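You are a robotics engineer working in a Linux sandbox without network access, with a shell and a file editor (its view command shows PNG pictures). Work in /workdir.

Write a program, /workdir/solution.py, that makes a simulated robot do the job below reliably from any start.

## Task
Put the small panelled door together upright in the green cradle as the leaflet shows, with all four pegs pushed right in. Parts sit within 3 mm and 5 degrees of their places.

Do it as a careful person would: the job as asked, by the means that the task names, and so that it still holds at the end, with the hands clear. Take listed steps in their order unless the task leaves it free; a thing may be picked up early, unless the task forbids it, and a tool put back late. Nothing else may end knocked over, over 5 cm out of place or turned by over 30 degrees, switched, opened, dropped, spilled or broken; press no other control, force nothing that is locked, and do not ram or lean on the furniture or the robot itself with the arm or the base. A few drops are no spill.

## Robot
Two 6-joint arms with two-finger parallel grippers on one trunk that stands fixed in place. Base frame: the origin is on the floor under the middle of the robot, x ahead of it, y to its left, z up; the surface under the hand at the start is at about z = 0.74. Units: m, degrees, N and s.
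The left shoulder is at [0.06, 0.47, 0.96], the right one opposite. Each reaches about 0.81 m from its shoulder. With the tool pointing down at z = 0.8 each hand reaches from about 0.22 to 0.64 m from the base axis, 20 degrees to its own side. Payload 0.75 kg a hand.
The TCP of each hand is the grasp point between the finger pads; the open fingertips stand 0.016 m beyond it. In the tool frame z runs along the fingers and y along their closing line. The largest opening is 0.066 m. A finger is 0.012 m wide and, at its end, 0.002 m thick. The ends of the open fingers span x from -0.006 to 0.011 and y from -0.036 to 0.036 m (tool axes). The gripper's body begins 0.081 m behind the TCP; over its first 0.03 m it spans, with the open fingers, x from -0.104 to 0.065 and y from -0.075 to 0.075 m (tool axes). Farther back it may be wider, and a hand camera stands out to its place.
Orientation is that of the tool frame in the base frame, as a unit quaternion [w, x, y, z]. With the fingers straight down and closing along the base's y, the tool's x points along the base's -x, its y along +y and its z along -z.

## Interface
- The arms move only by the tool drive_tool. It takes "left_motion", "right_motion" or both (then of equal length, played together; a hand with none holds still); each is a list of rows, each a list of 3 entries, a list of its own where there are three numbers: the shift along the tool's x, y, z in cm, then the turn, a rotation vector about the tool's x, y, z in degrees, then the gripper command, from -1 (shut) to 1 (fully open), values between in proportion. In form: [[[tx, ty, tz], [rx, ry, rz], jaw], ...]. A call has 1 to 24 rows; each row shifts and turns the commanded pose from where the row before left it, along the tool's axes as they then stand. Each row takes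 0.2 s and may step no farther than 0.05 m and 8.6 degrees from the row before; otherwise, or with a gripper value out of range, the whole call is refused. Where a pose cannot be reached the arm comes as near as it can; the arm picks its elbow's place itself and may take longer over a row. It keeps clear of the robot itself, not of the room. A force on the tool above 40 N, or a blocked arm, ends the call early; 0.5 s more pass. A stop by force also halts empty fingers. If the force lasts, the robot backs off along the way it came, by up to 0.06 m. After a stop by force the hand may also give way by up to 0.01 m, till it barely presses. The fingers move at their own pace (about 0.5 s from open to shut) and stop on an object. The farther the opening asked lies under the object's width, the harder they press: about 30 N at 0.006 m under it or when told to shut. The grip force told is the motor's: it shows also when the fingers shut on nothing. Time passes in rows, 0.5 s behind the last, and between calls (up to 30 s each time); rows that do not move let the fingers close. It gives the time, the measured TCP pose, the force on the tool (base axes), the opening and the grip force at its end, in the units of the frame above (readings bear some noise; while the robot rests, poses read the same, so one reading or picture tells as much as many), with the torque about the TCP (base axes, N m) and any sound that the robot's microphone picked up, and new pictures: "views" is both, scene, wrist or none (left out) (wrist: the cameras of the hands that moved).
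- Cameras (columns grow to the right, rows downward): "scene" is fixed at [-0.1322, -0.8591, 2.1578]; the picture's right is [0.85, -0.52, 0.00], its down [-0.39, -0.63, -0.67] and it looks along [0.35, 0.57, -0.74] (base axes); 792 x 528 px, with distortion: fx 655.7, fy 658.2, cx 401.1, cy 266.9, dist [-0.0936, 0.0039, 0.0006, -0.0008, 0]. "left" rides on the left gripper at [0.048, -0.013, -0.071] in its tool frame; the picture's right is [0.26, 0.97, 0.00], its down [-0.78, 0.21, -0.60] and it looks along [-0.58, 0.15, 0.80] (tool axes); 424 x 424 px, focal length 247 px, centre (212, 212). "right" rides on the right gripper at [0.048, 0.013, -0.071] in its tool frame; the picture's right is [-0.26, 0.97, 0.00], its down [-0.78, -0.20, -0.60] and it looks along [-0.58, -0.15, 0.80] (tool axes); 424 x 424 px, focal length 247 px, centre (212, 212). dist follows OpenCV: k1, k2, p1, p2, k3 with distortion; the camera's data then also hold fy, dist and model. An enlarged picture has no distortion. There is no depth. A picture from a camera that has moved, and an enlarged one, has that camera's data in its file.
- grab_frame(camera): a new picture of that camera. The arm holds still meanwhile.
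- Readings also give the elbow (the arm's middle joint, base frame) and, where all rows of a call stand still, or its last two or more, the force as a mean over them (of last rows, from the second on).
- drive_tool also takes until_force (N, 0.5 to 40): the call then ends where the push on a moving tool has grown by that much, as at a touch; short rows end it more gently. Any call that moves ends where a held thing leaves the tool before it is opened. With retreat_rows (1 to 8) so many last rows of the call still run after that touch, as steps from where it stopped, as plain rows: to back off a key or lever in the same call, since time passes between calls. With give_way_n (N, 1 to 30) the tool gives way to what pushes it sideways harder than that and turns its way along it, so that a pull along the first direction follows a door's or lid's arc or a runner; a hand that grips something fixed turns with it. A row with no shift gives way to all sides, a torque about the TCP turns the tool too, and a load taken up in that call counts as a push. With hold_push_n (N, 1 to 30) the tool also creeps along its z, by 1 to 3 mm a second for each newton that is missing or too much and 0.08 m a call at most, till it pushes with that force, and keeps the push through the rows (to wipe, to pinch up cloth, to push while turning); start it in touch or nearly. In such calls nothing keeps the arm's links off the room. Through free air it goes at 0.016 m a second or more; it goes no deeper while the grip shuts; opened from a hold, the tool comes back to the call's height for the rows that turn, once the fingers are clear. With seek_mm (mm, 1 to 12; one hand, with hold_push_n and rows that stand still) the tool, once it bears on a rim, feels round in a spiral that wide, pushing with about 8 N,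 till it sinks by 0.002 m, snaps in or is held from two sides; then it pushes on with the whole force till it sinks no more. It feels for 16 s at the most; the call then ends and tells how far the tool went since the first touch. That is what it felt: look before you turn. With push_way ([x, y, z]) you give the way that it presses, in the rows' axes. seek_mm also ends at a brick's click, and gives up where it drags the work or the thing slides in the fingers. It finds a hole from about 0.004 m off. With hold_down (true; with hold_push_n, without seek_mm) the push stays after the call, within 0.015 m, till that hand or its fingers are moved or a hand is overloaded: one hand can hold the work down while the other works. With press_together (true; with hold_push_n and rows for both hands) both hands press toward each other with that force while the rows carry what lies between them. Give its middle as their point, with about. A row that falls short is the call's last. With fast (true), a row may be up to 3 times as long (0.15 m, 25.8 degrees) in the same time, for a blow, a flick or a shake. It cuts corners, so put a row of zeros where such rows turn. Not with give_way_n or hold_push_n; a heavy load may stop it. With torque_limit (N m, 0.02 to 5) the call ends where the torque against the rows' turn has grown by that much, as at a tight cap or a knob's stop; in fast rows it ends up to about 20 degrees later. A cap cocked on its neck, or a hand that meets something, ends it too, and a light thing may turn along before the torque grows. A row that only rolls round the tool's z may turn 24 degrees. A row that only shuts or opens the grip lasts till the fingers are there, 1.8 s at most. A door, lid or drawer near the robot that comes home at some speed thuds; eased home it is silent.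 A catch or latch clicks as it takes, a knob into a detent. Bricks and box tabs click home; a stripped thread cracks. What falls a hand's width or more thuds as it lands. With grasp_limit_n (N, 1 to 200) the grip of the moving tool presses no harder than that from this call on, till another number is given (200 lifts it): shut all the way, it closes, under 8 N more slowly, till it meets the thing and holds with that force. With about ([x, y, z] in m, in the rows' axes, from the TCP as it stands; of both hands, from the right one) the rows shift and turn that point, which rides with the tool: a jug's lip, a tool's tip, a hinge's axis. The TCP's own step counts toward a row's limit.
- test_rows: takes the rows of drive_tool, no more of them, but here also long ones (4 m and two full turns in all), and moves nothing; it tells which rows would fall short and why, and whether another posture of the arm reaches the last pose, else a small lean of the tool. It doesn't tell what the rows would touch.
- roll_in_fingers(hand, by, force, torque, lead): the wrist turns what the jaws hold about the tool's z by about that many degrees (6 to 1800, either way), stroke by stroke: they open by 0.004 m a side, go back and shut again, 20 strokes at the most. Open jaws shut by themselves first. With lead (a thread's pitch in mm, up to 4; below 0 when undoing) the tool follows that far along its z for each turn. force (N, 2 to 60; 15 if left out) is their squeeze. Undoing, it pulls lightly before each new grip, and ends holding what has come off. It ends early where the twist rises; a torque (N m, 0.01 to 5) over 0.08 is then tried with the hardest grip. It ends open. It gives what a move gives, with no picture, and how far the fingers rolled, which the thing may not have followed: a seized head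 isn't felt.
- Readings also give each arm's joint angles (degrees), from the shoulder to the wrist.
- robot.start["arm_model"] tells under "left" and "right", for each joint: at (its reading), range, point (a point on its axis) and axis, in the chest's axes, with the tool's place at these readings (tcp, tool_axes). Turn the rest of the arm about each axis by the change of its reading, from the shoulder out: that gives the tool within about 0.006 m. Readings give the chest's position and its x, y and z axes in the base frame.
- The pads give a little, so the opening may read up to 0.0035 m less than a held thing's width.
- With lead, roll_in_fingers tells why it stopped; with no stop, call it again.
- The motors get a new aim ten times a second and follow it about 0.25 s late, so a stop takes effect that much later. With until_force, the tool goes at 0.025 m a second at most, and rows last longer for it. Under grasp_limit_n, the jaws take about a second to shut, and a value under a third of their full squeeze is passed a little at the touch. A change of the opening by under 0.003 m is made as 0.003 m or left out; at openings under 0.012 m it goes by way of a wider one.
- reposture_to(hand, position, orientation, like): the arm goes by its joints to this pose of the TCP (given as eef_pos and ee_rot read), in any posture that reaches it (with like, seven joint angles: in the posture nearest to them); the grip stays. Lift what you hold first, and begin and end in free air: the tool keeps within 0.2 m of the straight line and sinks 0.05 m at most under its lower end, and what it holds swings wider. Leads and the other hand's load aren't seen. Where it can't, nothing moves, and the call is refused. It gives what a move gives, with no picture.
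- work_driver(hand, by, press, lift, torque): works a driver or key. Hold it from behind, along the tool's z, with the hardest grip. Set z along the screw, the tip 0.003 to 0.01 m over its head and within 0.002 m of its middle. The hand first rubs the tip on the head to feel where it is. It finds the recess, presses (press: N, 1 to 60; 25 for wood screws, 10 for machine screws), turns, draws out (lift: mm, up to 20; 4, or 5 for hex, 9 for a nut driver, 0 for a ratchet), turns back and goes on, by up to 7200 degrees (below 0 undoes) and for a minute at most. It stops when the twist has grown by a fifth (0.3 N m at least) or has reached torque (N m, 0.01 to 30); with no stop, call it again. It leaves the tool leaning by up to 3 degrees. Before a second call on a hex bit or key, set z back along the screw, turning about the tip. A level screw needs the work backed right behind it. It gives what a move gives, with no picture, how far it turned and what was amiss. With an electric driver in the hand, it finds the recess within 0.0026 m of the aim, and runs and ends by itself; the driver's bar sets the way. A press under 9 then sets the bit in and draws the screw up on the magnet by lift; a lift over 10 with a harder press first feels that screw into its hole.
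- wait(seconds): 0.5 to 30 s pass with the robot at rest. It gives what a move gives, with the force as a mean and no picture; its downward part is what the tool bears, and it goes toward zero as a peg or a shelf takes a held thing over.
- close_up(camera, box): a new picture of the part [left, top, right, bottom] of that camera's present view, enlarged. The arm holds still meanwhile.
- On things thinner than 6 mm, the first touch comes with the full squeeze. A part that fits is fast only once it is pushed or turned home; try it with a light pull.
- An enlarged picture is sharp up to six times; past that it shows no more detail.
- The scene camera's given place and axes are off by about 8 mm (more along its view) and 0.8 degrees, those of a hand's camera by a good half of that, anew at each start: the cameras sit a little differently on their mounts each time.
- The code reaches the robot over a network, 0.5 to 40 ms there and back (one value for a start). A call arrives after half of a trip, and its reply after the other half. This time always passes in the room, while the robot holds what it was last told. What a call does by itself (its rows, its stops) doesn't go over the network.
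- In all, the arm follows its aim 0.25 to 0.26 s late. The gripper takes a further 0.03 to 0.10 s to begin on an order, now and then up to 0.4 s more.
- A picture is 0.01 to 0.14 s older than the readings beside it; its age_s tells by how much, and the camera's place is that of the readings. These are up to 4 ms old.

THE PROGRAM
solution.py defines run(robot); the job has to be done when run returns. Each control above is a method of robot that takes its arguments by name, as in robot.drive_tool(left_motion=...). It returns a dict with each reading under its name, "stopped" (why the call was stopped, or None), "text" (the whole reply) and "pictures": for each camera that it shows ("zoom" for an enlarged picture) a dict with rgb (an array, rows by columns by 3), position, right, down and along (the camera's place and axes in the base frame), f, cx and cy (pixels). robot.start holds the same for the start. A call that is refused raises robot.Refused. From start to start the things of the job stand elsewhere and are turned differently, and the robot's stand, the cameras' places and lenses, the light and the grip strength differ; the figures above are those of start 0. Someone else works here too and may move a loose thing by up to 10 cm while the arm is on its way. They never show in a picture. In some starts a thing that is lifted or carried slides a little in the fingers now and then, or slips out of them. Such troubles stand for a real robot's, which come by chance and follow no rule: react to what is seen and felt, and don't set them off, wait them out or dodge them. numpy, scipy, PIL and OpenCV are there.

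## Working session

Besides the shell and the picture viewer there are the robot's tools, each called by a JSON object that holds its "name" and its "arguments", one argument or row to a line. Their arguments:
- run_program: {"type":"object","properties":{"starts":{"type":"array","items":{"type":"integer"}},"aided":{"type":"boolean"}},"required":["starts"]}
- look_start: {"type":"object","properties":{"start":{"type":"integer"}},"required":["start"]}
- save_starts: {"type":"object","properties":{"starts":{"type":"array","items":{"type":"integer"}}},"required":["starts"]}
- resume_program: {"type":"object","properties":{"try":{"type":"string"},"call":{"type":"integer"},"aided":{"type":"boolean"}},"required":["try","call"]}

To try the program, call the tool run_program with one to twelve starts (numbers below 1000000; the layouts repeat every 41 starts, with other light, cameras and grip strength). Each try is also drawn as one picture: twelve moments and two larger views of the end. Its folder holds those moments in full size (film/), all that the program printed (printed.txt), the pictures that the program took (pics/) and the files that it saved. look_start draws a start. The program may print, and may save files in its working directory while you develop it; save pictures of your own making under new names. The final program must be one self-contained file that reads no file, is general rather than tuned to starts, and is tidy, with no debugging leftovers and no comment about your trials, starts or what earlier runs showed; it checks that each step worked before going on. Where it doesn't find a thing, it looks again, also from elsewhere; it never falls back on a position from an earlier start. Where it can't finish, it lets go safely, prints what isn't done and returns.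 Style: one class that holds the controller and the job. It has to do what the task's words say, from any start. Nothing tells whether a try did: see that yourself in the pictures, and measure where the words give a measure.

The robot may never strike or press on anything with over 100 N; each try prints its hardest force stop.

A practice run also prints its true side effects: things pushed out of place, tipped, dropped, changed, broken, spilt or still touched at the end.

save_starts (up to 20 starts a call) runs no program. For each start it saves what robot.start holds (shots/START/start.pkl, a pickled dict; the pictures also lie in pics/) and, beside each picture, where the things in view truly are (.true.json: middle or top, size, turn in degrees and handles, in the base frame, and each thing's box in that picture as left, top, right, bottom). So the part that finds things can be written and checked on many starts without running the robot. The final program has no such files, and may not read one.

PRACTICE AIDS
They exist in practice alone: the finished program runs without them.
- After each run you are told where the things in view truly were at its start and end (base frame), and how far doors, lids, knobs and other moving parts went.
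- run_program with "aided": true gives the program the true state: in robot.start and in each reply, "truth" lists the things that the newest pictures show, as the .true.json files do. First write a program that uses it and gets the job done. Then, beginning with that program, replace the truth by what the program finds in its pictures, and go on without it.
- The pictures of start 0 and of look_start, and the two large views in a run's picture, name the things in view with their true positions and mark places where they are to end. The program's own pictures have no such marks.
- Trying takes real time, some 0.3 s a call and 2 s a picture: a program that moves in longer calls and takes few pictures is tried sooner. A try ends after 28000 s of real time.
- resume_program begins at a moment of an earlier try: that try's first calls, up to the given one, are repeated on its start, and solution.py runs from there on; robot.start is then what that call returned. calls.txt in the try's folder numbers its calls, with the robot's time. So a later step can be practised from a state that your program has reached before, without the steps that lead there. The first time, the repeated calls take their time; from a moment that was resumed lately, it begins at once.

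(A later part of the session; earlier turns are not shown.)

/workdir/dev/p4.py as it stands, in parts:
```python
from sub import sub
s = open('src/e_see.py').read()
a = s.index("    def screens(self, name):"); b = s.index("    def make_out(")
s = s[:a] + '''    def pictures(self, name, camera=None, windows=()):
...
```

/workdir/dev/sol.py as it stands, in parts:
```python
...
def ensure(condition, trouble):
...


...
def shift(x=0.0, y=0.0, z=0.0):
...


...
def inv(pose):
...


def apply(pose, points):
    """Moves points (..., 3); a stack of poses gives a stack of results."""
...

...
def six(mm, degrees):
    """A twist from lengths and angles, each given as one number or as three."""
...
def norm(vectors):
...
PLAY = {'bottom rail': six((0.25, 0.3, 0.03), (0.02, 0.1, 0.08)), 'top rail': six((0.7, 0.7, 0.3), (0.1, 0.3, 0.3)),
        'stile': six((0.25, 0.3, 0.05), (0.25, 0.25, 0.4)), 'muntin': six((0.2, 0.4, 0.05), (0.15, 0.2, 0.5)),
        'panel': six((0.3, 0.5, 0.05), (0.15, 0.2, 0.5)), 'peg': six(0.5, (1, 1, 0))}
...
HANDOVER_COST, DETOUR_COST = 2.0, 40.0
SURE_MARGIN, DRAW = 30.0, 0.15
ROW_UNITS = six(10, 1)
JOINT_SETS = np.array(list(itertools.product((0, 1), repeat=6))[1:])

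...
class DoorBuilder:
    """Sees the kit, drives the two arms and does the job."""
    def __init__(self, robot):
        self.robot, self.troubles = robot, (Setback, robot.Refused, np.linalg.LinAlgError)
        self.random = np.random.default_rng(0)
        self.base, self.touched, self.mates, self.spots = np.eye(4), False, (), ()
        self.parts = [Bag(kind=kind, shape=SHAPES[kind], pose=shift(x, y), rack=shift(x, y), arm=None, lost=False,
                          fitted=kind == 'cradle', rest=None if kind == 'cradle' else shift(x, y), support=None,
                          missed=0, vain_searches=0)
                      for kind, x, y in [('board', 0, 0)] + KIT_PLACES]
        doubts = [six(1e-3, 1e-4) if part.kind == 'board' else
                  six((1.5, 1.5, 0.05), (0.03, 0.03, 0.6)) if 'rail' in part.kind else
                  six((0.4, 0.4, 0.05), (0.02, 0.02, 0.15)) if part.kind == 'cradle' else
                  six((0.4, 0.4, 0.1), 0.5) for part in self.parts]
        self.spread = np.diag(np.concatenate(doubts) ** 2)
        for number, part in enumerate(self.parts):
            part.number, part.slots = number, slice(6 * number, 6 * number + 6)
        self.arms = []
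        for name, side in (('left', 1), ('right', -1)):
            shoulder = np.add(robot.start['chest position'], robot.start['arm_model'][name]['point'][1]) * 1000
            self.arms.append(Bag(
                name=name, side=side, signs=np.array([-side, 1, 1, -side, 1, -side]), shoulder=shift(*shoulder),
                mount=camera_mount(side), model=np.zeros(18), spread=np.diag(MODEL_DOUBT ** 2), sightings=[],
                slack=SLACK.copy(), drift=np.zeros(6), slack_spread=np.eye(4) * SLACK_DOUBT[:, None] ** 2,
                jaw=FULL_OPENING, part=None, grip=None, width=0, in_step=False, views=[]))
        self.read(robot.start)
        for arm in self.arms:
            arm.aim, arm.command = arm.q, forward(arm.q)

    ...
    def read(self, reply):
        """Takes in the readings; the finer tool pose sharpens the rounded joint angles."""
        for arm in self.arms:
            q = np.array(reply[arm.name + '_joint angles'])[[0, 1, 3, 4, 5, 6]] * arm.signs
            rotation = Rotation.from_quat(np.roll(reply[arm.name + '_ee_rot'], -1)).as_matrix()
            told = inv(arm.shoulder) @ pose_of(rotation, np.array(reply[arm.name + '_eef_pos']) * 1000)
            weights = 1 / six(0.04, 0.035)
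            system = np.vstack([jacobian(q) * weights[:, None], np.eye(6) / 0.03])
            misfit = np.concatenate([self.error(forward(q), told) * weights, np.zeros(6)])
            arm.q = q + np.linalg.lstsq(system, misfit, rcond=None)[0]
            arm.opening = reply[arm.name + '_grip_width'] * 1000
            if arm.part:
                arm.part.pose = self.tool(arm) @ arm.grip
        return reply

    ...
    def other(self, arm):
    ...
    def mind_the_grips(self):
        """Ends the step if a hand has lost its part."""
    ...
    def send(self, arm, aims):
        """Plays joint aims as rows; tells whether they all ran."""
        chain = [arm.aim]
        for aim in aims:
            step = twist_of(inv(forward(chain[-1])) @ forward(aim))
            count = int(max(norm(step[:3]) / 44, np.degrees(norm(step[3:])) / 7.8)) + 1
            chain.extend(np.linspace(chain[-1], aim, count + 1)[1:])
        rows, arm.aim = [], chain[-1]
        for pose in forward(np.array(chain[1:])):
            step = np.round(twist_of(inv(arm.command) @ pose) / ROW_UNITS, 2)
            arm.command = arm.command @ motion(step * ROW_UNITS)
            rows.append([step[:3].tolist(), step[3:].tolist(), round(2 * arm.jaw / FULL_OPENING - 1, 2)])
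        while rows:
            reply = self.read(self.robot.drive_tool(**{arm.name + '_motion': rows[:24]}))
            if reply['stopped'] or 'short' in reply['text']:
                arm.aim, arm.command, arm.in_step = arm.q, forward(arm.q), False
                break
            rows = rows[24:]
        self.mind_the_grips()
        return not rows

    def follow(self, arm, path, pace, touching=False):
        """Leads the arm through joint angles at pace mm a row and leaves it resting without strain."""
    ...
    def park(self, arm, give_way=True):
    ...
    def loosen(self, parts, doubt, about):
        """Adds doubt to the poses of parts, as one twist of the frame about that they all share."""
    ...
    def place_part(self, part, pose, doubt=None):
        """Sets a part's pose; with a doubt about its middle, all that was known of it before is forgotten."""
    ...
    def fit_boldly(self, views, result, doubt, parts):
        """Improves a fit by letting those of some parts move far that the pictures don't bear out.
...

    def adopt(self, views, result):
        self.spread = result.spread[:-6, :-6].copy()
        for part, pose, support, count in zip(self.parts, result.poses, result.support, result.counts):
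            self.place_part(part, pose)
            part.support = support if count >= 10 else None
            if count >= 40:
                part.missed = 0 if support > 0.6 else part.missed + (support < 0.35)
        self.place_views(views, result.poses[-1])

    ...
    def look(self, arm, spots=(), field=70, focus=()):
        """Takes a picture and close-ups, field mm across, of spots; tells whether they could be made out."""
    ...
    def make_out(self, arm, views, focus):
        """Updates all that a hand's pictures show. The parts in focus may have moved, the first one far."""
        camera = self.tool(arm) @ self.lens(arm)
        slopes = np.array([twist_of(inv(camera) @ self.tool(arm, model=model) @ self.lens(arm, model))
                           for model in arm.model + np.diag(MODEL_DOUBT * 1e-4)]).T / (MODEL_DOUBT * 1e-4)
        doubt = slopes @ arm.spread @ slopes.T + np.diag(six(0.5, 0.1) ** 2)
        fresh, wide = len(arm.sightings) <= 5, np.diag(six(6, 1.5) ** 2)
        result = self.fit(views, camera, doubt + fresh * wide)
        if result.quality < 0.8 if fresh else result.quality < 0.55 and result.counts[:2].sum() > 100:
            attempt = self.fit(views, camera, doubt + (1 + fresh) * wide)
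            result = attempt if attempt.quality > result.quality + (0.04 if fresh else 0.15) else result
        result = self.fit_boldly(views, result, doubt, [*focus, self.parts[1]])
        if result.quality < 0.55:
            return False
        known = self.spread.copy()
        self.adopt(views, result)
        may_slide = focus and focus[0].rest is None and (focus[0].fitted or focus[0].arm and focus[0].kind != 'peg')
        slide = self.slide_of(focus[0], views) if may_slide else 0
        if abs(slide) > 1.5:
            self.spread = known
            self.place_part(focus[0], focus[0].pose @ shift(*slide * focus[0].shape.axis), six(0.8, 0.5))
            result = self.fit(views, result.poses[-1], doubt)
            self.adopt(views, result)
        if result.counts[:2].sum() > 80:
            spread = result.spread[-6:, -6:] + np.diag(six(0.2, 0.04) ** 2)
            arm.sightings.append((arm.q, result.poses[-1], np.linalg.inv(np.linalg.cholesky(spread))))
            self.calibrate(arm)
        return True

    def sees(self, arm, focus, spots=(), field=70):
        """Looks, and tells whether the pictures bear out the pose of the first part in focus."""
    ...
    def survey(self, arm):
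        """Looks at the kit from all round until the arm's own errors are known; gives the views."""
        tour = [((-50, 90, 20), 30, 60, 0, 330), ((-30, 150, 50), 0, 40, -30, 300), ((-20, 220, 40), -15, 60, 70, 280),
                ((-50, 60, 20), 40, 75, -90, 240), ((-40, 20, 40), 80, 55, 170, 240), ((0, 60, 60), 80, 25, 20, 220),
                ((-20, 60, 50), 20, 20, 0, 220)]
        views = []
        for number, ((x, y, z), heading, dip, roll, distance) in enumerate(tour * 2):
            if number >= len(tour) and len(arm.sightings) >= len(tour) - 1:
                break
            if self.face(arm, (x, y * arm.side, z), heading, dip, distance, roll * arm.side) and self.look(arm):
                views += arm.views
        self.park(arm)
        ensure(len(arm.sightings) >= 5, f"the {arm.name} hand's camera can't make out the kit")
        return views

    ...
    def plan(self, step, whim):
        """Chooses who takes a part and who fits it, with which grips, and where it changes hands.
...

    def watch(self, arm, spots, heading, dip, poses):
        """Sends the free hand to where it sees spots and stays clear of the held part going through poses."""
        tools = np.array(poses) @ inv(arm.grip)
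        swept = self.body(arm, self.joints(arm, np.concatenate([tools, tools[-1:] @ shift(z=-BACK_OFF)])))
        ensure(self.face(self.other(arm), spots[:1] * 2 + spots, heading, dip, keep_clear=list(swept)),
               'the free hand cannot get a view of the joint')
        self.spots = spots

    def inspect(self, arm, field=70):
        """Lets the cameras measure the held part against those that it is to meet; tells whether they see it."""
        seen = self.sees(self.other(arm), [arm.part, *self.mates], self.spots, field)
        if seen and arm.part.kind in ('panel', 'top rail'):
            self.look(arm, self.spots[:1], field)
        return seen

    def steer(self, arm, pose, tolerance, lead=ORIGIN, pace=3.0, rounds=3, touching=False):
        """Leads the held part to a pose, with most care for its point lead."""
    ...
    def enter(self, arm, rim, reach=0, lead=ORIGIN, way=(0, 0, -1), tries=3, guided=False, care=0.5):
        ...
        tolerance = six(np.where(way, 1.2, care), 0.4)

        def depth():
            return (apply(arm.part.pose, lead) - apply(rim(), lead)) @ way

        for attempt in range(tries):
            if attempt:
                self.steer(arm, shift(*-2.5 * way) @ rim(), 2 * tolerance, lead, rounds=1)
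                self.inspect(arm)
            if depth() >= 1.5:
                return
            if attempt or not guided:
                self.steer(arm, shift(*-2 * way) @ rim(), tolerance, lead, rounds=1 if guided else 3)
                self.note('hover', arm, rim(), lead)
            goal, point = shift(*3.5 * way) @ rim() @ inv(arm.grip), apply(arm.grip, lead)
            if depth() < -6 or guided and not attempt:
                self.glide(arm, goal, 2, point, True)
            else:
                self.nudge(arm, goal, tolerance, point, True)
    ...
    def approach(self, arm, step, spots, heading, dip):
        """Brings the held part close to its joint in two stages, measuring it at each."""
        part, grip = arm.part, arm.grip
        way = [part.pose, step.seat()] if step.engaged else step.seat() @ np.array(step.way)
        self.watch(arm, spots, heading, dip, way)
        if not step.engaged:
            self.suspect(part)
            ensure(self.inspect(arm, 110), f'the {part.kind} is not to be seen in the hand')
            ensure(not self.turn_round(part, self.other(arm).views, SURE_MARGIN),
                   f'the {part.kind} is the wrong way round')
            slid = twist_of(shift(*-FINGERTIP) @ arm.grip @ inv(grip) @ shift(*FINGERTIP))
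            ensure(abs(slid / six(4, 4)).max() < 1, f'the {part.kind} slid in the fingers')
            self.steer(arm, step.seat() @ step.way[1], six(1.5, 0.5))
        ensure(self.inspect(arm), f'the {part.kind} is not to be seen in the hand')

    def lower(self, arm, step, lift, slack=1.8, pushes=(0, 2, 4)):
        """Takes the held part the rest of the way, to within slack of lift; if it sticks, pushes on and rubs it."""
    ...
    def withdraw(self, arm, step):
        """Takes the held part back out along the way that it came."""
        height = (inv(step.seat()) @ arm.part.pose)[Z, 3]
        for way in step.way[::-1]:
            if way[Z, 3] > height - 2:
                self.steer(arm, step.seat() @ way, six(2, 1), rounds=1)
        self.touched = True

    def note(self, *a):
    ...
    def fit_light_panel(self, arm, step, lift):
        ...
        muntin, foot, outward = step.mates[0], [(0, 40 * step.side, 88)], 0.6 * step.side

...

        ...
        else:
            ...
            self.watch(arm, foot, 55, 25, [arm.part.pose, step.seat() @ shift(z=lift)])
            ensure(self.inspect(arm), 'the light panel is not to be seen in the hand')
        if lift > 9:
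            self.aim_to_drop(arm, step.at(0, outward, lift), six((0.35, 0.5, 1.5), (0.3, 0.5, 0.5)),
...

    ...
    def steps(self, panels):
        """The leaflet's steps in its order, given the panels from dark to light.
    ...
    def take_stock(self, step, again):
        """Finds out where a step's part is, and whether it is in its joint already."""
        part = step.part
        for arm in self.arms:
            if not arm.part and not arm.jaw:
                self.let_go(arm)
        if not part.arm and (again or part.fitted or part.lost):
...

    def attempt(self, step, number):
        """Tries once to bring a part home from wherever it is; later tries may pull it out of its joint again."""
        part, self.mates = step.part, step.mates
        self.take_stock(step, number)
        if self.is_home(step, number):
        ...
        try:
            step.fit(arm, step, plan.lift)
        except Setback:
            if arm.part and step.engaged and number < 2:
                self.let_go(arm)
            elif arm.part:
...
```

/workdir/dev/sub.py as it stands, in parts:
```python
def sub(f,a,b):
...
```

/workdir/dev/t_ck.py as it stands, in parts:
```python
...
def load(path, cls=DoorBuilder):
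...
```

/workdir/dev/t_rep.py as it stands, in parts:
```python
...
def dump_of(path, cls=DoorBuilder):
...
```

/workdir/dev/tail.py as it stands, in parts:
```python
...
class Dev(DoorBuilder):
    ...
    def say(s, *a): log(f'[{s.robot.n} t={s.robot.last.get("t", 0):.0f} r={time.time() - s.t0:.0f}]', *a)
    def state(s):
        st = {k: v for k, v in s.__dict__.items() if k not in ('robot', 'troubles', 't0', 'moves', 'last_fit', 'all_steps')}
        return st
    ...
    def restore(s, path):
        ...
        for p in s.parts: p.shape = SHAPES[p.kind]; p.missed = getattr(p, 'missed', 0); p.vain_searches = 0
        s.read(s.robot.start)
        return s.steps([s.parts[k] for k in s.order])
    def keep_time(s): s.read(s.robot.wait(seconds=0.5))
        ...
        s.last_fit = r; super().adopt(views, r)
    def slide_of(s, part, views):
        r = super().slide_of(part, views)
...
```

```bash
cd /workdir/dev; sed -n 262,325p src/d_ctl.py; cat x7.py x5.py scan.py; cat t_guard.py; cat t_rep.py
```

```text
        return np.concatenate([ROOM, apply(self.base, [ROBOT_STAND]), *blocks])

    def route(self, arm, goal, margin, count):
        """Joint angles that lead to a goal clear of everything and keep a held part over the board, or None.

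        Two trees grow from the ends toward count random places until they meet.
        """
        fixed = np.concatenate([self.things(), self.body(self.other(arm))])
        ends = np.array([arm.q, goal])
        at_ends = clearance(self.body(arm, ends), fixed, margin)

        def length(a, b):
            return norm((a - b) * JOINT_LEVER)

        def depth(q):
            return apply(self.tool(arm, q) @ arm.grip, arm.part.shape.middle)[:, X] if arm.part else np.zeros(len(q))

        def free(q):
            needed = np.minimum(margin, (at_ends + 0.08 * np.maximum(length(q[:, None], ends) - 25, 0)).min(1)) - 1.5
            return ((clearance(self.body(arm, q), fixed, margin) >= np.maximum(needed, min(0.3, *at_ends)))
                    & (depth(q) > min(-150, *depth(ends)) - 600 / margin))

        def between(a, b):
            return np.linspace(a, b, int(length(a, b) / 14) + 3)[1:-1]

        def passable(a, b):
            q = between(a, b)
            return free(q[np.linspace(0, len(q) - 1, 7).astype(int)[1:-1]]).all() and free(q).all()

        def straightened(way):
            farthest = next(k for k in range(len(way) - 1, 0, -1) if k == 1 or passable(way[0], way[k]))
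            return way[:1] + (straightened(way[farthest:]) if farthest < len(way) - 1 else way[-1:])

        if passable(*ends):
            return [goal]
        share = np.clip(self.random.uniform(-0.7, 1.7, (count, 1)), 0, 1)
        lengths = self.random.uniform(40, 240, (2, count)) * (self.random.random((2, count)) < [[0.85], [0.5]])
        offsets = self.random.uniform((-1, -0.5, -0.1), (0.2, 0.5, 1), (count, 3)).T * lengths[0]
        tools = shift(*offsets) @ self.tool(arm, arm.q + share * (goal - arm.q)) @ shift(z=-lengths[1] / 2)
        places = np.clip(self.joints(arm, tools), JOINT_LOW + [0, 0, 5, 0, 0, 0], JOINT_HIGH)
        trees, found = [[[end]] for end in ends], []
        for place in places[free(places)]:
            branches = []
            for tree in trees:
                branch = min(tree, key=lambda nodes: length(nodes[-1], place) + 25 * len(nodes))
                q = between(branch[-1], place)
                reached = np.argmin(np.append(free(q), False))
                if reached == len(q):
                    branches.append(branch + [place])
                    tree.append(branches[-1])
                elif reached > 6:
                    tree.append(branch + [q[reached - 4]])
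            if len(branches) == 2:
                found.append(np.array(straightened(branches[0] + branches[1][-2::-1])))
            if len(found) == 4:
                break
        return min(found, key=lambda way: (length(way[1:], way[:-1]) + 150).sum())[1:] if found else None

    def move(self, arm, goal, give_way=True):
        """Takes the arm through free air to joint angles; tells whether it got there."""
        margin = 20 if len(arm.sightings) > 2 else 55
        if not arm.in_step:
            self.get_in_step(arm, self.aim_for(arm, arm.q, 0))
        other = self.other(arm)

def run(robot):
    d = Dev(robot)
    with contextlib.suppress(SystemExit):
        d.work()
    d.pictures('scene')
    d.keep_time()

def run(robot):
    d = Dev(robot); steps = d.restore(CK)
    with contextlib.suppress(SystemExit):
        for k in range(FIRST, LAST + 1):
            d.repair(steps[:k])
            d.do(steps[k], 5)
    d.keep_time()
import sys,re,glob
import numpy as np
for f in sys.argv[1:]:
    L=[l.rstrip() for l in open(f+'/log.txt')]
    print('==',f); step=[]; n=0
    for i,l in enumerate(L):
        if any(k in l for k in ('!!','  .. ','FAILED','slow route','blind','False','Error','Traceback','FIND','FOUND','SETBACK','SLIDE','TURNED','REPAIR','Not in','Nothing','The door')): print('   ',l[:200])
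        m=re.match(r'\s+focus (\S+) \[(.*?)\]',l)
        if m:
            v=np.array(m.group(2).split(),float)
            if (abs(v[:3]).max()>3 or abs(v[3:]).max()>3.5): print('   ',L[i-1][:50],'|',l.strip()[:60])
        m=re.search(r'look \w+ True q=(\S+) n=\d+ dt=\S+ cam \[(.*?)\]',l)
        if m and n>0:
            v=np.array(m.group(2).split(),float)
            if float(m.group(1))<0.7 or abs(v[:3]).max()>2.5: print('    cam?',l[:150])
        m=re.search(r'\]     (hover|press|sweep|slid|bear|aimed|lowered)',l)
        if m: step.append(m.group(1)[:2].replace('ho','h').replace('pr','p').replace('sw','s').replace('sl','S').replace('ai','a').replace('lo','l'))
        m=re.search(r't=(\d+).*STEP (\d+) (\w+)',l)
        if 'CHECKPOINT survey' in l: n=1
        if m: print(f'  step {m.group(2)} t={m.group(1)} {m.group(3)}',''.join(step), re.findall(r'est-true (\[.*?\])',l)); step=[]
import sys, glob, pickle, collections, numpy as np, re
exec(open('sol.py').read())
import __main__
rows = []
for run in sorted(glob.glob('../runs/029_start*') + glob.glob('../runs/033_start*')):
    fs = sorted(glob.glob(run + '/fit*.pk'))
    if '58' in run: fs = [f for f in fs if int(f[-7:-3]) < 690]
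    D = []
    for f in fs:
        n, st, views, name, focus, ctx = pickle.load(open(f, 'rb'))
        D.append((n, st, name, focus, ctx))
    ref = None
    for (n, st, name, focus, ctx), nxt in zip(D, D[1:]):
        held = [a for a in st['arms'] if a.part]
        if 'inspect' not in ctx or not held: ref = None; continue
        if not focus: continue
        a = held[0]; k = st['arms'].index(a) if False else (0 if a.name == 'left' else 1)
        after = nxt[1]; part = after['parts'][a.part.number]; grip = after['arms'][k].grip
        if 'order' not in after: continue
        d = DoorBuilder.__new__(DoorBuilder); d.__dict__.update(after)
        step = [s for s in d.steps([d.parts[i] for i in after['order']]) if s.part is part][0]
        seat = step.seat()
        if ref is None or ref[0] != part.number: ref = (part.number, grip, seat, [m.pose for m in step.mates]); last = grip
        hull = part.shape.hull.reshape(-1, 3)
        slide = norm(apply(grip, hull) - apply(ref[1], hull)).max(); jump = norm(apply(grip, hull) - apply(last, hull)).max(); last = grip
        ds = (inv(ref[2]) @ seat)[:3, 3]
        dm = max([norm(apply(m.pose, m.shape.hull) - apply(p, m.shape.hull)).max() for m, p in zip(step.mates, ref[3])] + [0])
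        sup = min([m.support for m in step.mates if m.support is not None] + [1])
        rows.append((step.name.replace('left ', '').replace('right ', ''), run[8:], n, ctx.split('/')[-1], slide, jump, norm(ds), dm, sup, part.support or 0, d.parts[1].support or 1))
pickle.dump(rows, open('guard.pk', 'wb'))
for kind in dict.fromkeys(r[0] for r in rows):
    R = [r for r in rows if r[0] == kind]; print('==', kind, len(R))
    for col, nm, sg in ((4, 'slide', -1), (5, 'jump', -1), (6, 'seat', -1), (7, 'mates', -1), (8, 'msup', 1), (10, 'crsup', 1)):
        best = {}
        for r in sorted(R, key=lambda r: sg * r[col]): best.setdefault(r[1], r)
        print('  ', nm, ' '.join(f'{r[col]:.{1 if sg < 0 else 2}f}({r[1][-2:]}:{r[2]})' for r in list(best.values())[:8]))
import sys, glob, copy
exec(open('/workdir/dev/t_ck.py').read())
def dump_of(path, cls=DoorBuilder):
    d, views, name, focus, ctx = load(path, cls)
    for v in views:
        v.rgb = cv2.imdecode(v.rgb, 1); v.image = cv2.GaussianBlur(np.log(v.rgb.astype(np.float32) + 20), (0, 0), 0.7)
    arm = [a for a in d.arms if a.name == name][0]
    d.place_views(views, d.tool(arm) @ d.lens(arm))
    if int(path.split('runs/')[1][:3]) <= 29:
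        for v in views: v.screens = apply(inv(v.camera) @ d.base, v.screens)
    return d, arm, views, [d.parts[k] for k in focus], ctx
def show(d, views, path='/workdir/m.png', scale=2):
    Image.fromarray(np.hstack([overlay(d, v, scale) for v in views])).save(path)
def index():
    out = []
    for f in sorted(glob.glob('/workdir/runs/028_start*/fit*.pk')):
        n, s, views, name, focus, ctx = pickle.load(open(f, 'rb'))
        p = s['parts'][focus[0]] if focus else None
        out.append((f, name, ctx, p and p.kind, p and (p.arm.name if p.arm else 'fitted' if p.fitted else 'loose'), len(views)))
    return out
if __name__ == '__main__':
    ix = index(); pickle.dump(ix, open('/workdir/dev/ix.pk', 'wb'))
    import collections
    for k, c in sorted(collections.Counter((i[2], str(i[3]), 'held' if i[4] in ('left', 'right') else str(i[4])) for i in ix).items()): print(c, k)
```

```bash
cd /workdir/dev; grep -n "def inverse" -A32 src/a_geo.py; for d in ../runs/029_start* ../runs/033_start*; do echo $d $(grep STEP $d/log.txt | tail -1 | cut -c1-40) $(grep -c '!!' $d/log.txt); done; cat t_ck.py
```

```text
177:def inverse(tool):
178-    """The joint angles for tool poses given from the shoulder; out of reach the elbow is straight."""
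179-    wrist = tool[..., :3, 3] - HAND * tool[..., :3, 2]
180-    bend = np.arccos(np.clip((norm(wrist) ** 2 - UPPER_ARM ** 2 - FOREARM ** 2) / (2 * UPPER_ARM * FOREARM), -1, 1))
181-    lean = (np.arctan2(norm(wrist[..., :2]), wrist[..., 2])
182-            - np.arctan2(FOREARM * np.sin(bend), UPPER_ARM + FOREARM * np.cos(bend)))
183-    waist = np.arctan2(wrist[..., 1], wrist[..., 0])
184-    rest = inv(turn(Z, np.degrees(waist)) @ turn(Y, np.degrees(lean + bend))) @ tool
185-    q = [waist, lean, bend, np.arctan2(rest[..., 1, 2], rest[..., 0, 2]),
186-         np.arccos(np.clip(rest[..., 2, 2], -1, 1)), np.arctan2(rest[..., 2, 1], -rest[..., 2, 0])]
187-    return np.degrees(np.stack(q, -1)) + [0, -CRANK, CRANK, 0, 0, 0]
188-
189-
190-def jacobian(q, point=ORIGIN):
191-    """The twist of a point of the hand (by default the TCP) per degree of each joint."""
192-    frames = links(q)
193-    axes = np.stack([frames[..., joint, :3, axis] for joint, axis in enumerate((Z, Y, Y, Z, Y, Z))], -2)
194-    place = apply(frames[..., 5, :, :], point)
195-    speeds = np.cross(axes, place[..., None, :] - frames[..., :3, 3])
196-    return np.radians(np.swapaxes(np.concatenate([speeds, axes], -1), -1, -2))
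197-
198-
199-def gravity(q, load=0.0):
200-    """The torques in N m that the links' weights and a load in kg put on the joints."""
201-    hand = -9.81e-3 * np.degrees(0.65 * jacobian(q, [-10, 0, -100]) + load * jacobian(q))[..., Z, :]
202-    upper, fore = np.sin(np.radians(q[..., 1] + CRANK)), np.sin(np.radians(q[..., 1] + q[..., 2]))
203-    hand[..., 1] += 3.8 * upper + 1.32 * fore
204-    hand[..., 2] += 1.32 * fore
205-    return hand
206-
207-
208-def hand_blocks(side, opening):
209-    """The hand in its tool frame: the two fingers first, then the body and the camera."""
../runs/029_start41 [674 t=1401 r=979] STEP 12 True MB 479 o 0
../runs/029_start42 [833 t=1732 r=1262] STEP 12 True MB 500 0
../runs/029_start43 [707 t=1459 r=1036] STEP 12 True MB 463 0
../runs/029_start44 [727 t=1479 r=1032] STEP 12 True MB 468 0
../runs/029_start47
../runs/029_start48 [713 t=1484 r=1053] STEP 12 True MB 460 0
../runs/029_start49 [674 t=1389 r=967] STEP 12 True MB 466 o 0
../runs/029_start50 [720 t=1464 r=1046] STEP 12 True MB 470 0
../runs/033_start56 [676 t=1453 r=1213] STEP 12 True MB 462 0
../runs/033_start57 [900 t=1869 r=1571] STEP 3 True MB 463 o 17
../runs/033_start58 [6222 t=15863 r=17893] STEP 10 False MB 0
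../runs/033_start59 [798 t=1698 r=1393] STEP 12 True MB 537 3
../runs/033_start60 [804 t=1689 r=1403] STEP 12 True MB 477 0
../runs/033_start82 [656 t=1412 r=1161] STEP 12 True MB 464 0
../runs/033_start83 [705 t=1485 r=1207] STEP 12 True MB 486 0
../runs/033_start92 [692 t=1487 r=1174] STEP 12 True MB 449 0
import sys
exec(open('/workdir/dev/sol.py').read()); exec(open('/workdir/dev/tail.py').read())
st = pickle.load(open('/workdir/shots/0/start.pkl', 'rb'))
def load(path, cls=DoorBuilder):
    d = cls.__new__(cls); data = pickle.load(open(path, 'rb')); d.__dict__.update(data[1]); d.robot = None
    for p in d.parts: p.shape = SHAPES[p.kind]; p.missed = getattr(p, "missed", 0)
    return (d, *data[2:]) if len(data) > 2 else dgrep: ../runs/029_start47/log.txt: No such file or directory
grep: ../runs/029_start47/log.txt: No such file or directory
```

```bash
cd /workdir/dev; cat src/*.py > sol.py; cat > t_guard2.py <<'E'
import sys, glob, pickle, collections, numpy as np, re
exec(open('sol.py').read())
rows = []
for run in sorted(glob.glob('../runs/029_start*') + glob.glob('../runs/033_start*')):
    fs = sorted(glob.glob(run + '/fit*.pk'))
    if '58' in run: fs = [f for f in fs if int(f[-7:-3]) < 690]
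    D = []
    for f in fs:
        n, st, views, name, focus, ctx = pickle.load(open(f, 'rb'))
        D.append((n, st, name, focus, ctx))
    ref = None
    for (n, st, name, focus, ctx), nxt in zip(D, D[1:]):
        held = [a for a in st['arms'] if a.part]
        if 'inspect' not in ctx or not held: ref = None; continue
        if not focus: continue
        a = held[0]; k = 0 if a.name == 'left' else 1
        after = nxt[1]; part = after['parts'][a.part.number]; grip = after['arms'][k].grip
        if 'order' not in after: continue
        d = DoorBuilder.__new__(DoorBuilder); d.__dict__.update(after)
        step = [s for s in d.steps([d.parts[i] for i in after['order']]) if s.part is part][0]
        seat = step.seat()
        if ref is None or ref[0] != part.number: ref = (part.number, grip, seat, [m.pose for m in step.mates]); last = grip; ls = seat
        hull = part.shape.hull.reshape(-1, 3); hull = hull[hull[:, Z] < 3]
        slide = norm(apply(grip, hull) - apply(ref[1], hull)).max(); jump = norm(apply(grip, hull) - apply(last, hull)).max(); last = grip
        ds = (inv(ref[2]) @ seat)[:3, 3]; js = norm((inv(ls) @ seat)[:3, 3]); ls = seat
        rows.append((step.name.replace('left ', '').replace('right ', ''), run[8:], n, ctx.split('/')[-1], slide, jump, norm(ds), js, part.support or 0))
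for kind in dict.fromkeys(r[0] for r in rows):
    R = [r for r in rows if r[0] == kind]; print('==', kind, len(R))
    for col, nm, sg in ((4, 'slide', -1), (5, 'jump', -1), (6, 'seat', -1), (8, 'sup', 1)):
        best = {}
        for r in sorted(R, key=lambda r: sg * r[col]): best.setdefault(r[1], r)
        print('  ', nm, ' '.join(f'{r[col]:.{1 if sg < 0 else 2}f}({r[1][-2:]}:{r[2]}{r[3][:2]})' for r in list(best.values())[:7]))
E
time python3 t_guard2.py; grep -c "look .* False" ../runs/029_start*/log.txt ../runs/033_start*/log.txt | tr '\n' ' '
```

```text
== bottom rail 68
   slide 16.7(42:108ai) 1.0(83:101ai) 0.8(41:80ai) 0.7(59:99ai) 0.7(82:77ai) 0.7(49:66ap) 0.7(58:96ai)
   jump 6.7(42:100ai) 0.7(49:77ai) 0.6(58:69ap) 0.6(82:69ap) 0.6(59:85ai) 0.6(92:78ai) 0.6(41:70ap)
   seat 1.5(42:108ai) 0.6(83:94ai) 0.6(41:80ai) 0.4(56:91ai) 0.4(48:99ai) 0.3(59:92ai) 0.3(43:95ai)
   sup 0.35(42:85ai) 0.81(49:66ap) 0.83(82:65ap) 0.84(92:68ap) 0.87(44:69ap) 0.88(58:65ap) 0.88(57:62ap)
== stile 94
   slide 6.4(50:171lo) 2.1(56:187en) 1.4(42:245ap) 1.1(92:153lo) 0.8(43:157lo) 0.8(57:125ap) 0.7(41:176lo)
   jump 6.4(50:160ap) 2.8(56:187en) 1.4(42:245ap) 0.8(57:125ap) 0.8(92:146en) 0.6(43:203lo) 0.6(60:120ap)
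   seat 1.2(92:153lo) 1.2(56:187en) 0.9(57:136lo) 0.8(48:157lo) 0.8(42:254lo) 0.7(59:172lo) 0.7(58:154lo)
   sup 0.72(83:160lo) 0.81(49:126ap) 0.82(92:126ap) 0.83(58:188lo) 0.83(42:240ap) 0.84(60:131lo) 0.84(43:203lo)
== lower peg 97
   slide 2.1(42:317ap) 0.9(57:222lo) 0.7(48:272lo) 0.7(60:245en) 0.7(56:263lo) 0.7(41:260lo) 0.6(82:247lo)
   jump 2.1(42:317ap) 0.7(48:263ap) 0.7(58:267lo) 0.7(41:252ap) 0.7(60:235ap) 0.7(56:257ap) 0.6(57:211ap)
   seat 1.8(83:274lo) 1.5(82:208lo) 1.1(60:253lo) 1.0(57:259lo) 1.0(92:264lo) 1.0(48:272lo) 0.8(50:210lo)
   sup 0.00(41:216lo) 0.00(42:293lo) 0.00(44:236lo) 0.00(49:216lo) 0.00(50:247lo) 0.00(56:263lo) 0.00(57:259lo)
== muntin 62
   slide 1.0(56:300ai) 0.8(60:284ap) 0.8(50:276ap) 0.7(57:301ai) 0.7(44:319ai) 0.6(43:320ap) 0.4(58:313lo)
   jump 0.8(60:284ap) 0.8(50:276ap) 0.8(56:293ap) 0.6(57:292ap) 0.6(43:320ap) 0.5(44:306ap) 0.4(49:278ap)
   seat 0.5(82:291ai) 0.5(42:369lo) 0.4(43:338ai) 0.4(41:301ai) 0.3(56:300ai) 0.2(50:294ai) 0.2(60:291lo)
   sup 0.75(60:284ap) 0.76(56:290ap) 0.82(42:359ap) 0.82(44:300ap) 0.84(48:300ap) 0.85(82:291ai) 0.86(92:286ap)
== dark panel 91
   slide 4.4(60:398fi) 1.9(58:424fi) 1.8(92:341fi) 1.8(41:406ap) 1.5(44:421ap) 1.4(43:445fi) 1.4(50:324ap)
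   jump 4.3(60:398fi) 1.8(58:415ap) 1.8(41:406ap) 1.6(92:331ap) 1.5(44:421ap) 1.4(50:324ap) 1.4(43:435ap)
   seat 0.5(50:333fi) 0.4(60:405fi) 0.4(44:432fi) 0.4(49:329fi) 0.4(57:405fi) 0.4(48:425fi) 0.3(58:424fi)
   sup 0.78(92:331ap) 0.81(56:407fi) 0.83(58:341ap) 0.84(49:383ap) 0.85(60:389ap) 0.86(42:481fi) 0.89(43:365ap)
== light panel 158
   slide 3.6(59:626ai) 3.6(42:614en) 2.3(48:561ai) 2.3(41:528ai) 2.3(92:476ai) 2.3(57:531en) 1.8(49:438en)
   jump 3.3(42:577ap) 3.0(59:605fi) 2.1(92:453ap) 2.0(41:509ap) 2.0(48:466ap) 1.8(57:504ap) 1.7(58:469ap)
   seat 0.9(43:562ai) 0.9(57:551ai) 0.8(59:626ai) 0.8(48:492ai) 0.8(44:490ai) 0.7(49:462ai) 0.7(41:528ai)
   sup 0.86(59:537ap) 0.88(42:513ap) 0.89(83:459ap) 0.93(82:430ap) 0.94(56:442ap) 0.94(57:457fi) 0.94(60:501ap)
== top rail 86
   slide 35.0(57:649en) 10.3(58:633ap) 3.6(41:566ap) 2.8(82:547ap) 1.4(50:613lo) 1.1(92:617lo) 1.1(44:640fi)
   jump 20.5(57:625fi) 10.3(58:633ap) 3.6(41:566ap) 2.8(82:547ap) 1.0(60:608ap) 1.0(43:597ap) 0.8(42:679ap)
   seat 24.2(58:667lo) 1.8(60:653lo) 1.8(41:591fi) 1.8(49:600lo) 1.8(44:628fi) 1.7(82:581lo) 1.5(48:629en)
   sup 0.55(57:649en) 0.67(41:556ap) 0.73(83:631lo) 0.79(58:659fi) 0.80(92:617lo) 0.81(50:613lo) 0.83(60:596ap)
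== upper peg 96
   slide 3.9(83:668lo) 1.3(60:705lo) 0.9(57:750ap) 0.7(42:792lo) 0.7(59:785ap) 0.6(56:629ap) 0.6(48:709lo)
   jump 3.9(83:668lo) 0.9(57:750ap) 0.9(60:683ap) 0.7(59:785ap) 0.6(56:629ap) 0.5(92:649ap) 0.5(50:641ap)
   seat 6.7(60:705lo) 3.3(42:766en) 3.1(57:796lo) 2.0(59:753lo) 1.9(50:652lo) 1.9(56:672lo) 1.8(92:688lo)
   sup 0.00(42:829lo) 0.00(44:723lo) 0.00(48:709lo) 0.00(49:670lo) 0.00(56:672lo) 0.00(59:794lo) 0.00(82:652lo)
../runs/029_start41/log.txt:0 ../runs/029_start42/log.txt:0 ../runs/029_start43/log.txt:0 ../runs/029_start44/log.txt:0 ../runs/029_start48/log.txt:0 ../runs/029_start49/log.txt:0 ../runs/029_start50/log.txt:0 ../runs/033_start56/log.txt:0 ../runs/033_start57/log.txt:2 ../runs/033_start58/log.txt:625 ../runs/033_start59/log.txt:0 ../runs/033_start60/log.txt:3 ../runs/033_start82/log.txt:0 ../runs/033_start83/log.txt:0 ../runs/033_start92/log.txt:0 
real	0m10.165s
user	0m6.212s
sys	0m3.513s
```

```bash
cd /workdir/dev; cp -r src src_033; awk '/\[66[0-9] /,/STEP 11/' ../runs/033_start60/log.txt | cut -c1-230 | grep -v "^ *$" | head -90
```

```text
[660 t=1397 r=1151] look right True q=0.79 n=1 dt=1.6 cam [ 0.04 -0.01  0.26  0.01 -0.01 -0.01] weak {'bottom rail2': 0.54} 
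        focus 0.85 [ 1.52  0.32 -0.25  0.07  0.25 -0.39] sd [0.24 0.31 0.19 0.05 0.12 0.04]
[660 t=1397 r=1151] STEP 10 True MB 477 offset [ 0.38  0.67 -0.25  0.07  0.25 -0.27] top rail true [  1.   0. 228.] yaw -90.0 tilt 90 est-true [-0.36  0.24 -0.25] rot [ 0.07  0.25 -0.18]
[661 t=1400 r=1152] CHECKPOINT 10
[661 t=1400 r=1155] plan right upper peg  cost 9.0 lift 0 dt=1.3 [('left', 14.0, array([ 2., -1., 22.]), array([ 0.24, -0.1 , -0.97]))] None
[667 t=1413 r=1162] look left True q=0.88 n=1 dt=0.2 cam [-0.25  0.23  0.    0.01  0.03 -0.03] weak {} 
        focus 0.77 [ 0.03  0.01 -0.03 -0.09 -0.19  0.  ] sd [0.12 0.12 0.06 0.23 0.26 0.48]
[673 t=1427 r=1169] take left peg support 0.771395076192598 opening 12.4 [-0.11 -0.   -0.19 -0.   -0.07 -0.  ]
[680 t=1445 r=1181] look right True q=0.87 n=1 dt=0.8 cam [-0.05 -0.2  -0.1   0.    0.01 -0.03] weak {'stile5': 0.47} 
        focus 0.76 [-0.84 -4.1   2.21  0.14 -2.23 -4.18] sd [0.3  0.45 0.3  0.44 0.38 1.62]
[683 t=1450 r=1186] look right True q=0.91 n=1 dt=0.3 cam [-0.06 -0.14 -0.24 -0.    0.02 -0.02] weak {} 
        focus 0.85 [-0.62  0.6  -0.06 -0.17 -0.05 -0.17] sd [0.25 0.39 0.25 0.33 0.27 1.6 ]
[685 t=1454 r=1189]     hover [-2.6  -0.44  0.01 -0.03 -0.06 -0.13] F [-2.7  5.4 -0.3] w 12.4
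[686 t=1456 r=1191]     press [ 1.52 -1.09  0.33 -0.09  0.1  -0.41] F [-4.2  8.9  0.3] w 12.4
[687 t=1459 r=1193]     press [-1.38 -3.85  2.12 -0.29  0.1  -0.72] F [-4.7  9.4  2.7] w 12.4
[688 t=1463 r=1198]     sweep [ 2.76 -2.44  2.34 -0.15 -0.18 -0.31] F [ 0.3 -2.8  1.1] w 12.4
[691 t=1470 r=1206]     lowered [ 0.02 -1.34  2.35 -0.07 -0.22 -0.15] F [-2.1  5.3  1. ] w 12.4
[693 t=1470 r=1209] look right True q=0.86 n=3 dt=1.6 cam [-1.7  -0.25 -0.12  0.1   0.3  -0.06] weak {'bottom rail2': 0.48} 
        focus 0.64 [-0.15 -0.35 -0.19  0.3  -0.01  0.13] sd [0.27 0.41 0.3  0.31 0.26 1.55]
[697 t=1483 r=1224]     lowered [-2.71 -2.51  2.39 -0.22 -0.26 -0.36] F [-1.  -0.4  0.3] w 12.4
[699 t=1483 r=1225] look right True q=0.88 n=1 dt=0.3 cam [ 0.13 -0.01  0.44  0.06  0.   -0.01] weak {} 
        focus 0.8 [-0.18  0.11 -0.24  0.04 -0.01  0.01] sd [0.25 0.38 0.26 0.3  0.24 1.51]
[703 t=1496 r=1239]     lowered [-3.52 -4.18  2.37 -0.2  -0.56 -0.36] F [ 0.5 -1.4  2. ] w 12.4
[705 t=1496 r=1241] look right True q=0.87 n=1 dt=0.3 cam [ 0.02  0.07  0.15  0.05 -0.01  0.02] weak {} 
        focus 0.79 [-0.02  0.17 -0.14  0.15 -0.03 -0.1 ] sd [0.24 0.36 0.24 0.29 0.23 1.49]
[707 t=1502 r=1246] SETBACK right upper peg 0 the peg sticks in its joint | offset [ 1.93 -3.98  3.64 -0.47 -0.56  0.03]
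[710 t=1505 r=1251] look right True q=0.74 n=4 dt=2.8 cam [ 5.25 -0.19  2.3  -0.03 -1.12  0.05] weak {'cradle1': 0.47, 'panel7': 0.4, 'panel8': 0.39} 
        focus 0.73 [-0.91  2.87 -1.8  14.61 -5.66  1.66] sd [0.37 0.36 0.24 0.34 0.34 3.45]
[710 t=1505 r=1252] plan right upper peg engaged cost 7.8 lift 0 dt=1.0 [('right', 14.0, array([ 0.,  0., 22.]), array([-0.,  0., -1.]))] None
[716 t=1528 r=1265] look right False q=0.55 n=3 dt=1.4 cam [-1.95  0.84  0.65  0.01  0.23 -0.13] weak {'cradle1': 0.47, 'panel7': 0.4, 'panel8': 0.39} 
        focus 0.73 [0. 0. 0. 0. 0. 0.] sd [0.25 0.45 0.24 0.36 0.31 3.45]
[716 t=1528 r=1265] SETBACK right upper peg 1 the peg is not in its place | offset [ 0.14 -1.04  4.52  0.15 -6.31  7.97]
[719 t=1532 r=1271] look right True q=0.83 n=3 dt=2.5 cam [-5.16 -2.75  2.11 -0.23  0.85  0.6 ] weak {'bottom rail2': 0.5} 
        focus 0.71 [ 0.73 -0.16 -0.78  0.15 -4.95  0.38] sd [0.21 0.29 0.22 0.36 0.32 0.12]
[719 t=1532 r=1272] plan right upper peg engaged cost 8.0 lift 0 dt=1.0 [('right', 14.0, array([ 2., -2., 22.]), array([-0.,  0., -1.]))] None
[722 t=1539 r=1277] look right False q=0.53 n=3 dt=1.3 cam [-1.49  0.81  1.1   0.03  0.25 -0.06] weak {'bottom rail2': 0.5} 
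        focus 0.71 [0. 0. 0. 0. 0. 0.] sd [0.21 0.29 0.22 0.36 0.32 0.12]
[722 t=1539 r=1277] SETBACK right upper peg 2 the peg is not in its place | offset [-0.78  0.01  3.78  0.26 -4.87  0.  ]
[725 t=1543 r=1281] look right True q=0.70 n=2 dt=1.7 cam [-0.62 -1.52  1.78 -0.17  0.12  0.31] weak {'bottom rail2': 0.51, 'top rail3': 0.54, 'panel7': 0.33, 'panel8': 0.54} 
        focus 0.73 [-1.32 -1.14 -1.97  0.08 -6.28  1.8 ] sd [0.18 0.29 0.23 0.4  0.32 0.12]
[725 t=1543 r=1282] plan right upper peg engaged cost 7.9 lift 0 dt=0.9 [('right', 14.0, array([ 1., -2., 22.]), array([ 0.05, -0.12, -0.99]))] None
[729 t=1551 r=1287] look right True q=0.62 n=2 dt=0.9 cam [-0.18 -0.22  0.58 -0.08  0.1   0.09] weak {'stile4': 0.5, 'peg12': 0.43} 
        focus 0.43 [-0.37 -0.32  0.12 -0.    0.01  0.09] sd [0.15 0.22 0.16 0.3  0.26 0.12]
[729 t=1551 r=1287] SETBACK right upper peg 3 the peg is not in its place | offset [-0.8   0.8   3.32  1.84 -5.66  0.62]
[732 t=1556 r=1291] look right True q=0.71 n=1 dt=1.1 cam [-0.33 -1.01  0.88  0.02  0.    0.25] weak {'bottom rail2': 0.34, 'top rail3': 0.3, 'panel7': 0.32, 'panel8': 0.53} 
        focus 0.79 [-0.4   0.04 -0.82  0.04 -5.62  0.5 ] sd [0.19 0.28 0.19 0.36 0.3  0.12]
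[732 t=1556 r=1292] plan right upper peg engaged cost 7.9 lift 0 dt=1.0 [('right', 14.0, array([-2.,  1., 22.]), array([-0.12,  0.05, -0.99]))] None
[735 t=1561 r=1296] look right False q=0.50 n=3 dt=1.3 cam [-0.06 -0.2   0.57 -0.07  0.02  0.  ] weak {'bottom rail2': 0.34, 'top rail3': 0.3, 'panel7': 0.32, 'panel8': 0.53} 
        focus 0.79 [0. 0. 0. 0. 0. 0.] sd [0.19 0.28 0.19 0.36 0.3  0.12]
[735 t=1561 r=1296] SETBACK right upper peg 4 the peg is not in its place | offset [-0.82  0.07  3.64  0.46 -5.5   0.  ]
[735 t=1561 r=1296] STEP 11 False MB 477 offset [-0.82  0.07  3.64  0.46 -5.5   0.  ] peg true [  -9. -107.  228.] yaw -61.0 tilt 96 est-true [ 1.32  1.16 -1.6 ] rot [  0.66 -95.02   0.42]
```

```bash
cd /workdir/dev; cat > e9.py <<'E'
from sub import sub
# time cap
sub('src/d_ctl.py', "self.base, self.touched, self.mates, self.spots = np.eye(4), False, (), ()", "self.base, self.touched, self.step, self.spots = np.eye(4), False, None, ()")
sub('src/d_ctl.py', '''        """Takes in the readings; the finer tool pose sharpens the rounded joint angles."""
''', '''        """Takes in the readings; the finer tool pose sharpens the rounded joint angles."""
        self.time = reply['t']
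''')
sub('src/d_ctl.py', "SURE_MARGIN, DRAW = 30.0, 0.15\n", "SURE_MARGIN, DRAW = 30.0, 0.15\nPATIENCE = 4200.0\n")
sub('src/d_ctl.py', '''        self.mind_the_grips()
        return not rows
''', '''        self.mind_the_grips()
        ensure(not (self.step and reply['stopped']), 'the hand ran against something')
        return not rows
''')
sub('src/f_start.py', '''            views = []
            for arm in self.arms:
                self.park(self.other(arm))
''', '''            ensure(self.time < PATIENCE, 'the time is up')
            views = []
            for arm in self.arms:
                self.park(self.other(arm))
''')
sub('src/i_job.py', '''        part = step.part
        for arm in self.arms:
            if not arm.part and not arm.jaw:
''', '''        ensure(self.time < PATIENCE, 'the time is up')
        part = step.part
        for arm in self.arms:
            if not arm.part and not arm.jaw:
''')
# guards
sub('src/h_hand.py', '''        """Lets the cameras measure the held part against those that it is to meet; tells whether they see it."""
        seen = self.sees(self.other(arm), [arm.part, *self.mates], self.spots, field)
        if seen and arm.part.kind in ('panel', 'top rail'):
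            self.look(arm, self.spots[:1], field)
        return seen
''', '''        """Measures the held part against its joint, and checks that neither has given way since the first look."""
        part, step = arm.part, self.step
        seen = self.sees(self.other(arm), [part, *step.mates], self.spots, field)
        ensure(seen or step.engaged and part.kind == 'peg', f'the {part.kind} is not to be seen in the hand')
        if part.kind in ('panel', 'top rail'):
            self.look(arm, self.spots[:1], field)
        foot, seat = apply(arm.grip, part.shape.hull[part.shape.hull[..., Z] < 3]), step.seat()[:3, 3]
        step.outset = step.outset or Bag(foot=foot, seat=seat)
        ensure(norm(foot - step.outset.foot).max() < 5, f'the {part.kind} slid in the fingers')
        ensure(norm(seat - step.outset.seat) < 4.5, f'the {part.kind} pushes the door aside')
''')
sub('src/h_hand.py', '''            ensure(self.inspect(arm, 110), f'the {part.kind} is not to be seen in the hand')
''', '''            self.inspect(arm, 110)
''')
sub('src/h_hand.py', '''        ensure(self.inspect(arm), f'the {part.kind} is not to be seen in the hand')

''', '''        self.inspect(arm)

''')
sub('src/i_job.py', "            ensure(self.inspect(arm), 'the light panel is not to be seen in the hand')\n", "            self.inspect(arm)\n")
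sub('src/h_hand.py', '''        """Takes the held part back out along the way that it came."""
        height = (inv(step.seat()) @ arm.part.pose)[Z, 3]
        for way in step.way[::-1]:
            if way[Z, 3] > height - 2:
                self.steer(arm, step.seat() @ way, six(2, 1), rounds=1)
        self.touched = True
''', '''        """Takes the held part straight out, even if it is beside its joint, and back to where its way began."""
        aside, _, height = (inv(step.seat()) @ arm.part.pose)[:3, 3]
        for way in [*(shift(aside) @ way for way in step.way[:0:-1] if way[Z, 3] > height - 2), step.way[0]]:
            self.steer(arm, step.seat() @ way, six(2, 1), rounds=1)
        self.touched = True
''')
sub('src/i_job.py', '''        part, self.mates = step.part, step.mates
''', '''        part = step.part
''')
sub('src/i_job.py', '''        try:
            step.fit(arm, step, plan.lift)
        except Setback:
''', '''        try:
            with self.fitting(step):
                step.fit(arm, step, plan.lift)
        except Setback:
''')
sub('src/h_hand.py', '''    def watch(self, arm, spots, heading, dip, poses):
''', '''    @contextlib.contextmanager
    def fitting(self, step):
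        """Marks the time in which a part is being fitted, when any stop on force ends the try."""
        self.step, step.outset = step, None
        try:
            yield
        finally:
            self.step = None

    def watch(self, arm, spots, heading, dip, poses):
''')
sub('src/e_see.py', '''    def adopt(self, views, result):
''', '''    def fit_at_rest(self, views, result, doubt):
        """Where the pictures don't bear out the door, tries it afresh, square in itself but leaning either way."""
        door = [part for part in self.parts[2:] if part.fitted and part.rest is not None]
        counts, support = (each[[part.number for part in door]] for each in (result.counts, result.support))
        if counts.sum() < 60 or counts @ support > 0.68 * counts.sum():
            return result
        cradle, poses, known = self.parts[1], self.poses(), self.spread.copy()
        for part in door:
            self.place_part(part, cradle.pose @ part.rest, 1.5 * PLAY[part.kind])
        self.loosen(door, six((0.3, 0.5, 0), (0, 1.2, 0)), cradle.pose @ shift(z=45))
        attempt, self.spread = self.fit(views, result.poses[-1], doubt), known
        for part in door:
            part.pose = poses[part.number]
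        return attempt if attempt.quality > result.quality + 0.06 else result

    def adopt(self, views, result):
''')
sub('src/e_see.py', '''        result = self.fit_boldly(views, result, doubt, [*focus, self.parts[1]])
''', '''        result = self.fit_at_rest(views, self.fit_boldly(views, result, doubt, [*focus, self.parts[1]]), doubt)
''')
sub('tail.py', "        s.read(s.robot.start)\n        return s.steps", "        s.step = None; s.read(s.robot.start)\n        return s.steps")
sub('tail.py', "k not in ('robot', 'troubles',", "k not in ('robot', 'troubles', 'step',")
sub('tail.py', "    def slide_of(s, part, views):", '''    def fit_at_rest(s, views, result, doubt):
        n = s.nfit; r = super().fit_at_rest(views, result, doubt)
        if s.nfit > n: s.say('AT REST', f'{result.quality:.2f} -> {s.last_fit.quality:.2f}', r is not result)
        return r
    def slide_of(s, part, views):''')
E
python3 e9.py; cat src/*.py > sol.py; grep -n "class Bag" -A8 src/a_geo.py; grep -n "Bag =" src/a_geo.py
cat > t_rest.py <<'E'
exec(open('/workdir/dev/t_rep.py').read().split("if __name__")[0])
class T(DoorBuilder):
    def fit(s, *a):
        s.n += 1; s.lastq = r = super().fit(*a); return r
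    def fit_at_rest(s, views, result, doubt):
        n = s.n; r = super().fit_at_rest(views, result, doubt)
        door = [p.number for p in s.parts[2:] if p.fitted and p.rest is not None]
        c = result.counts[door].sum(); s.sup = result.counts[door] @ result.support[door] / max(c, 1); s.c = c
        s.out = (result.quality, s.lastq.quality if s.n > n else None, r is not result)
        return r
def one(f):
    d, arm, views, focus, ctx = dump_of(f, T); d.n = 0
    was = d.poses()
    ok = d.make_out(arm, views, focus)
    top = lambda P: np.round([apply(P[k], (0, 0, 200))[0] for k in (4, 5)], 1)
    return f[-25:], ctx, ok, int(d.c), round(d.sup, 2), d.out, top(was), top(d.poses())
if __name__ == '__main__':
    import multiprocessing as mp
    fs = [f for run, a, b in [x.split(':') for x in sys.argv[1:]] for f in sorted(glob.glob(f'/workdir/runs/{run}/fit*.pk')) if int(a) <= int(f[-7:-3]) <= int(b)]
    with mp.Pool(os.cpu_count()) as p:
        R = p.map(one, fs)
    print(len(R))
    for r in R:
        if r[5][1] is not None or len(R) < 40: print(*r)
E
nproc; time OMP_NUM_THREADS=1 python3 t_rest.py 033_start60:700:790
```

```text
2Traceback (most recent call last):
  File "/workdir/dev/e9.py", line 3, in <module>
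    sub('src/d_ctl.py', "self.base, self.touched, self.mates, self.spots = np.eye(4), False, (), ()", "self.base, self.touched, self.step, self.spots = np.eye(4), False, None, ()")
    ~~~^^^^^^^^^^^^^^^^^^^^^^^^^^^^^^^^^^^^^^^^^^^^^^^^^^^^^^^^^^^^^^^^^^^^^^^^^^^^^^^^^^^^^^^^^^^^^^^^^^^^^^^^^^^^^^^^^^^^^^^^^^^^^^^^^^^^^^^^^^^^^^^^^^^^^^^^^^^^^^^^^^^^^^^^^^^^^
  File "/workdir/dev/sub.py", line 3, in sub
    s=open(f).read(); assert s.count(a)==1,(f,a,s.count(a)); open(f,'w').write(s.replace(a,b))
      ~~~~^^^
FileNotFoundError: [Errno 2] No such file or directory: '/workdir/dev/src/src/d_ctl.py'
multiprocessing.pool.RemoteTraceback: 
"""
Traceback (most recent call last):
  File "/workdir/dev/t_rest.py", line 16, in one
    return f[-25:], ctx, ok, int(d.c), round(d.sup, 2), d.out, top(was), top(d.poses())
                                 ^^^
AttributeError: 'T' object has no attribute 'c'
"""

The above exception was the direct cause of the following exception:

Traceback (most recent call last):
  File "/workdir/dev/t_rest.py", line 21, in <module>
    R = p.map(one, fs)
AttributeError: 'T' object has no attribute 'c'

real	0m5.218s
user	0m8.413s
sys	0m0.627s
```

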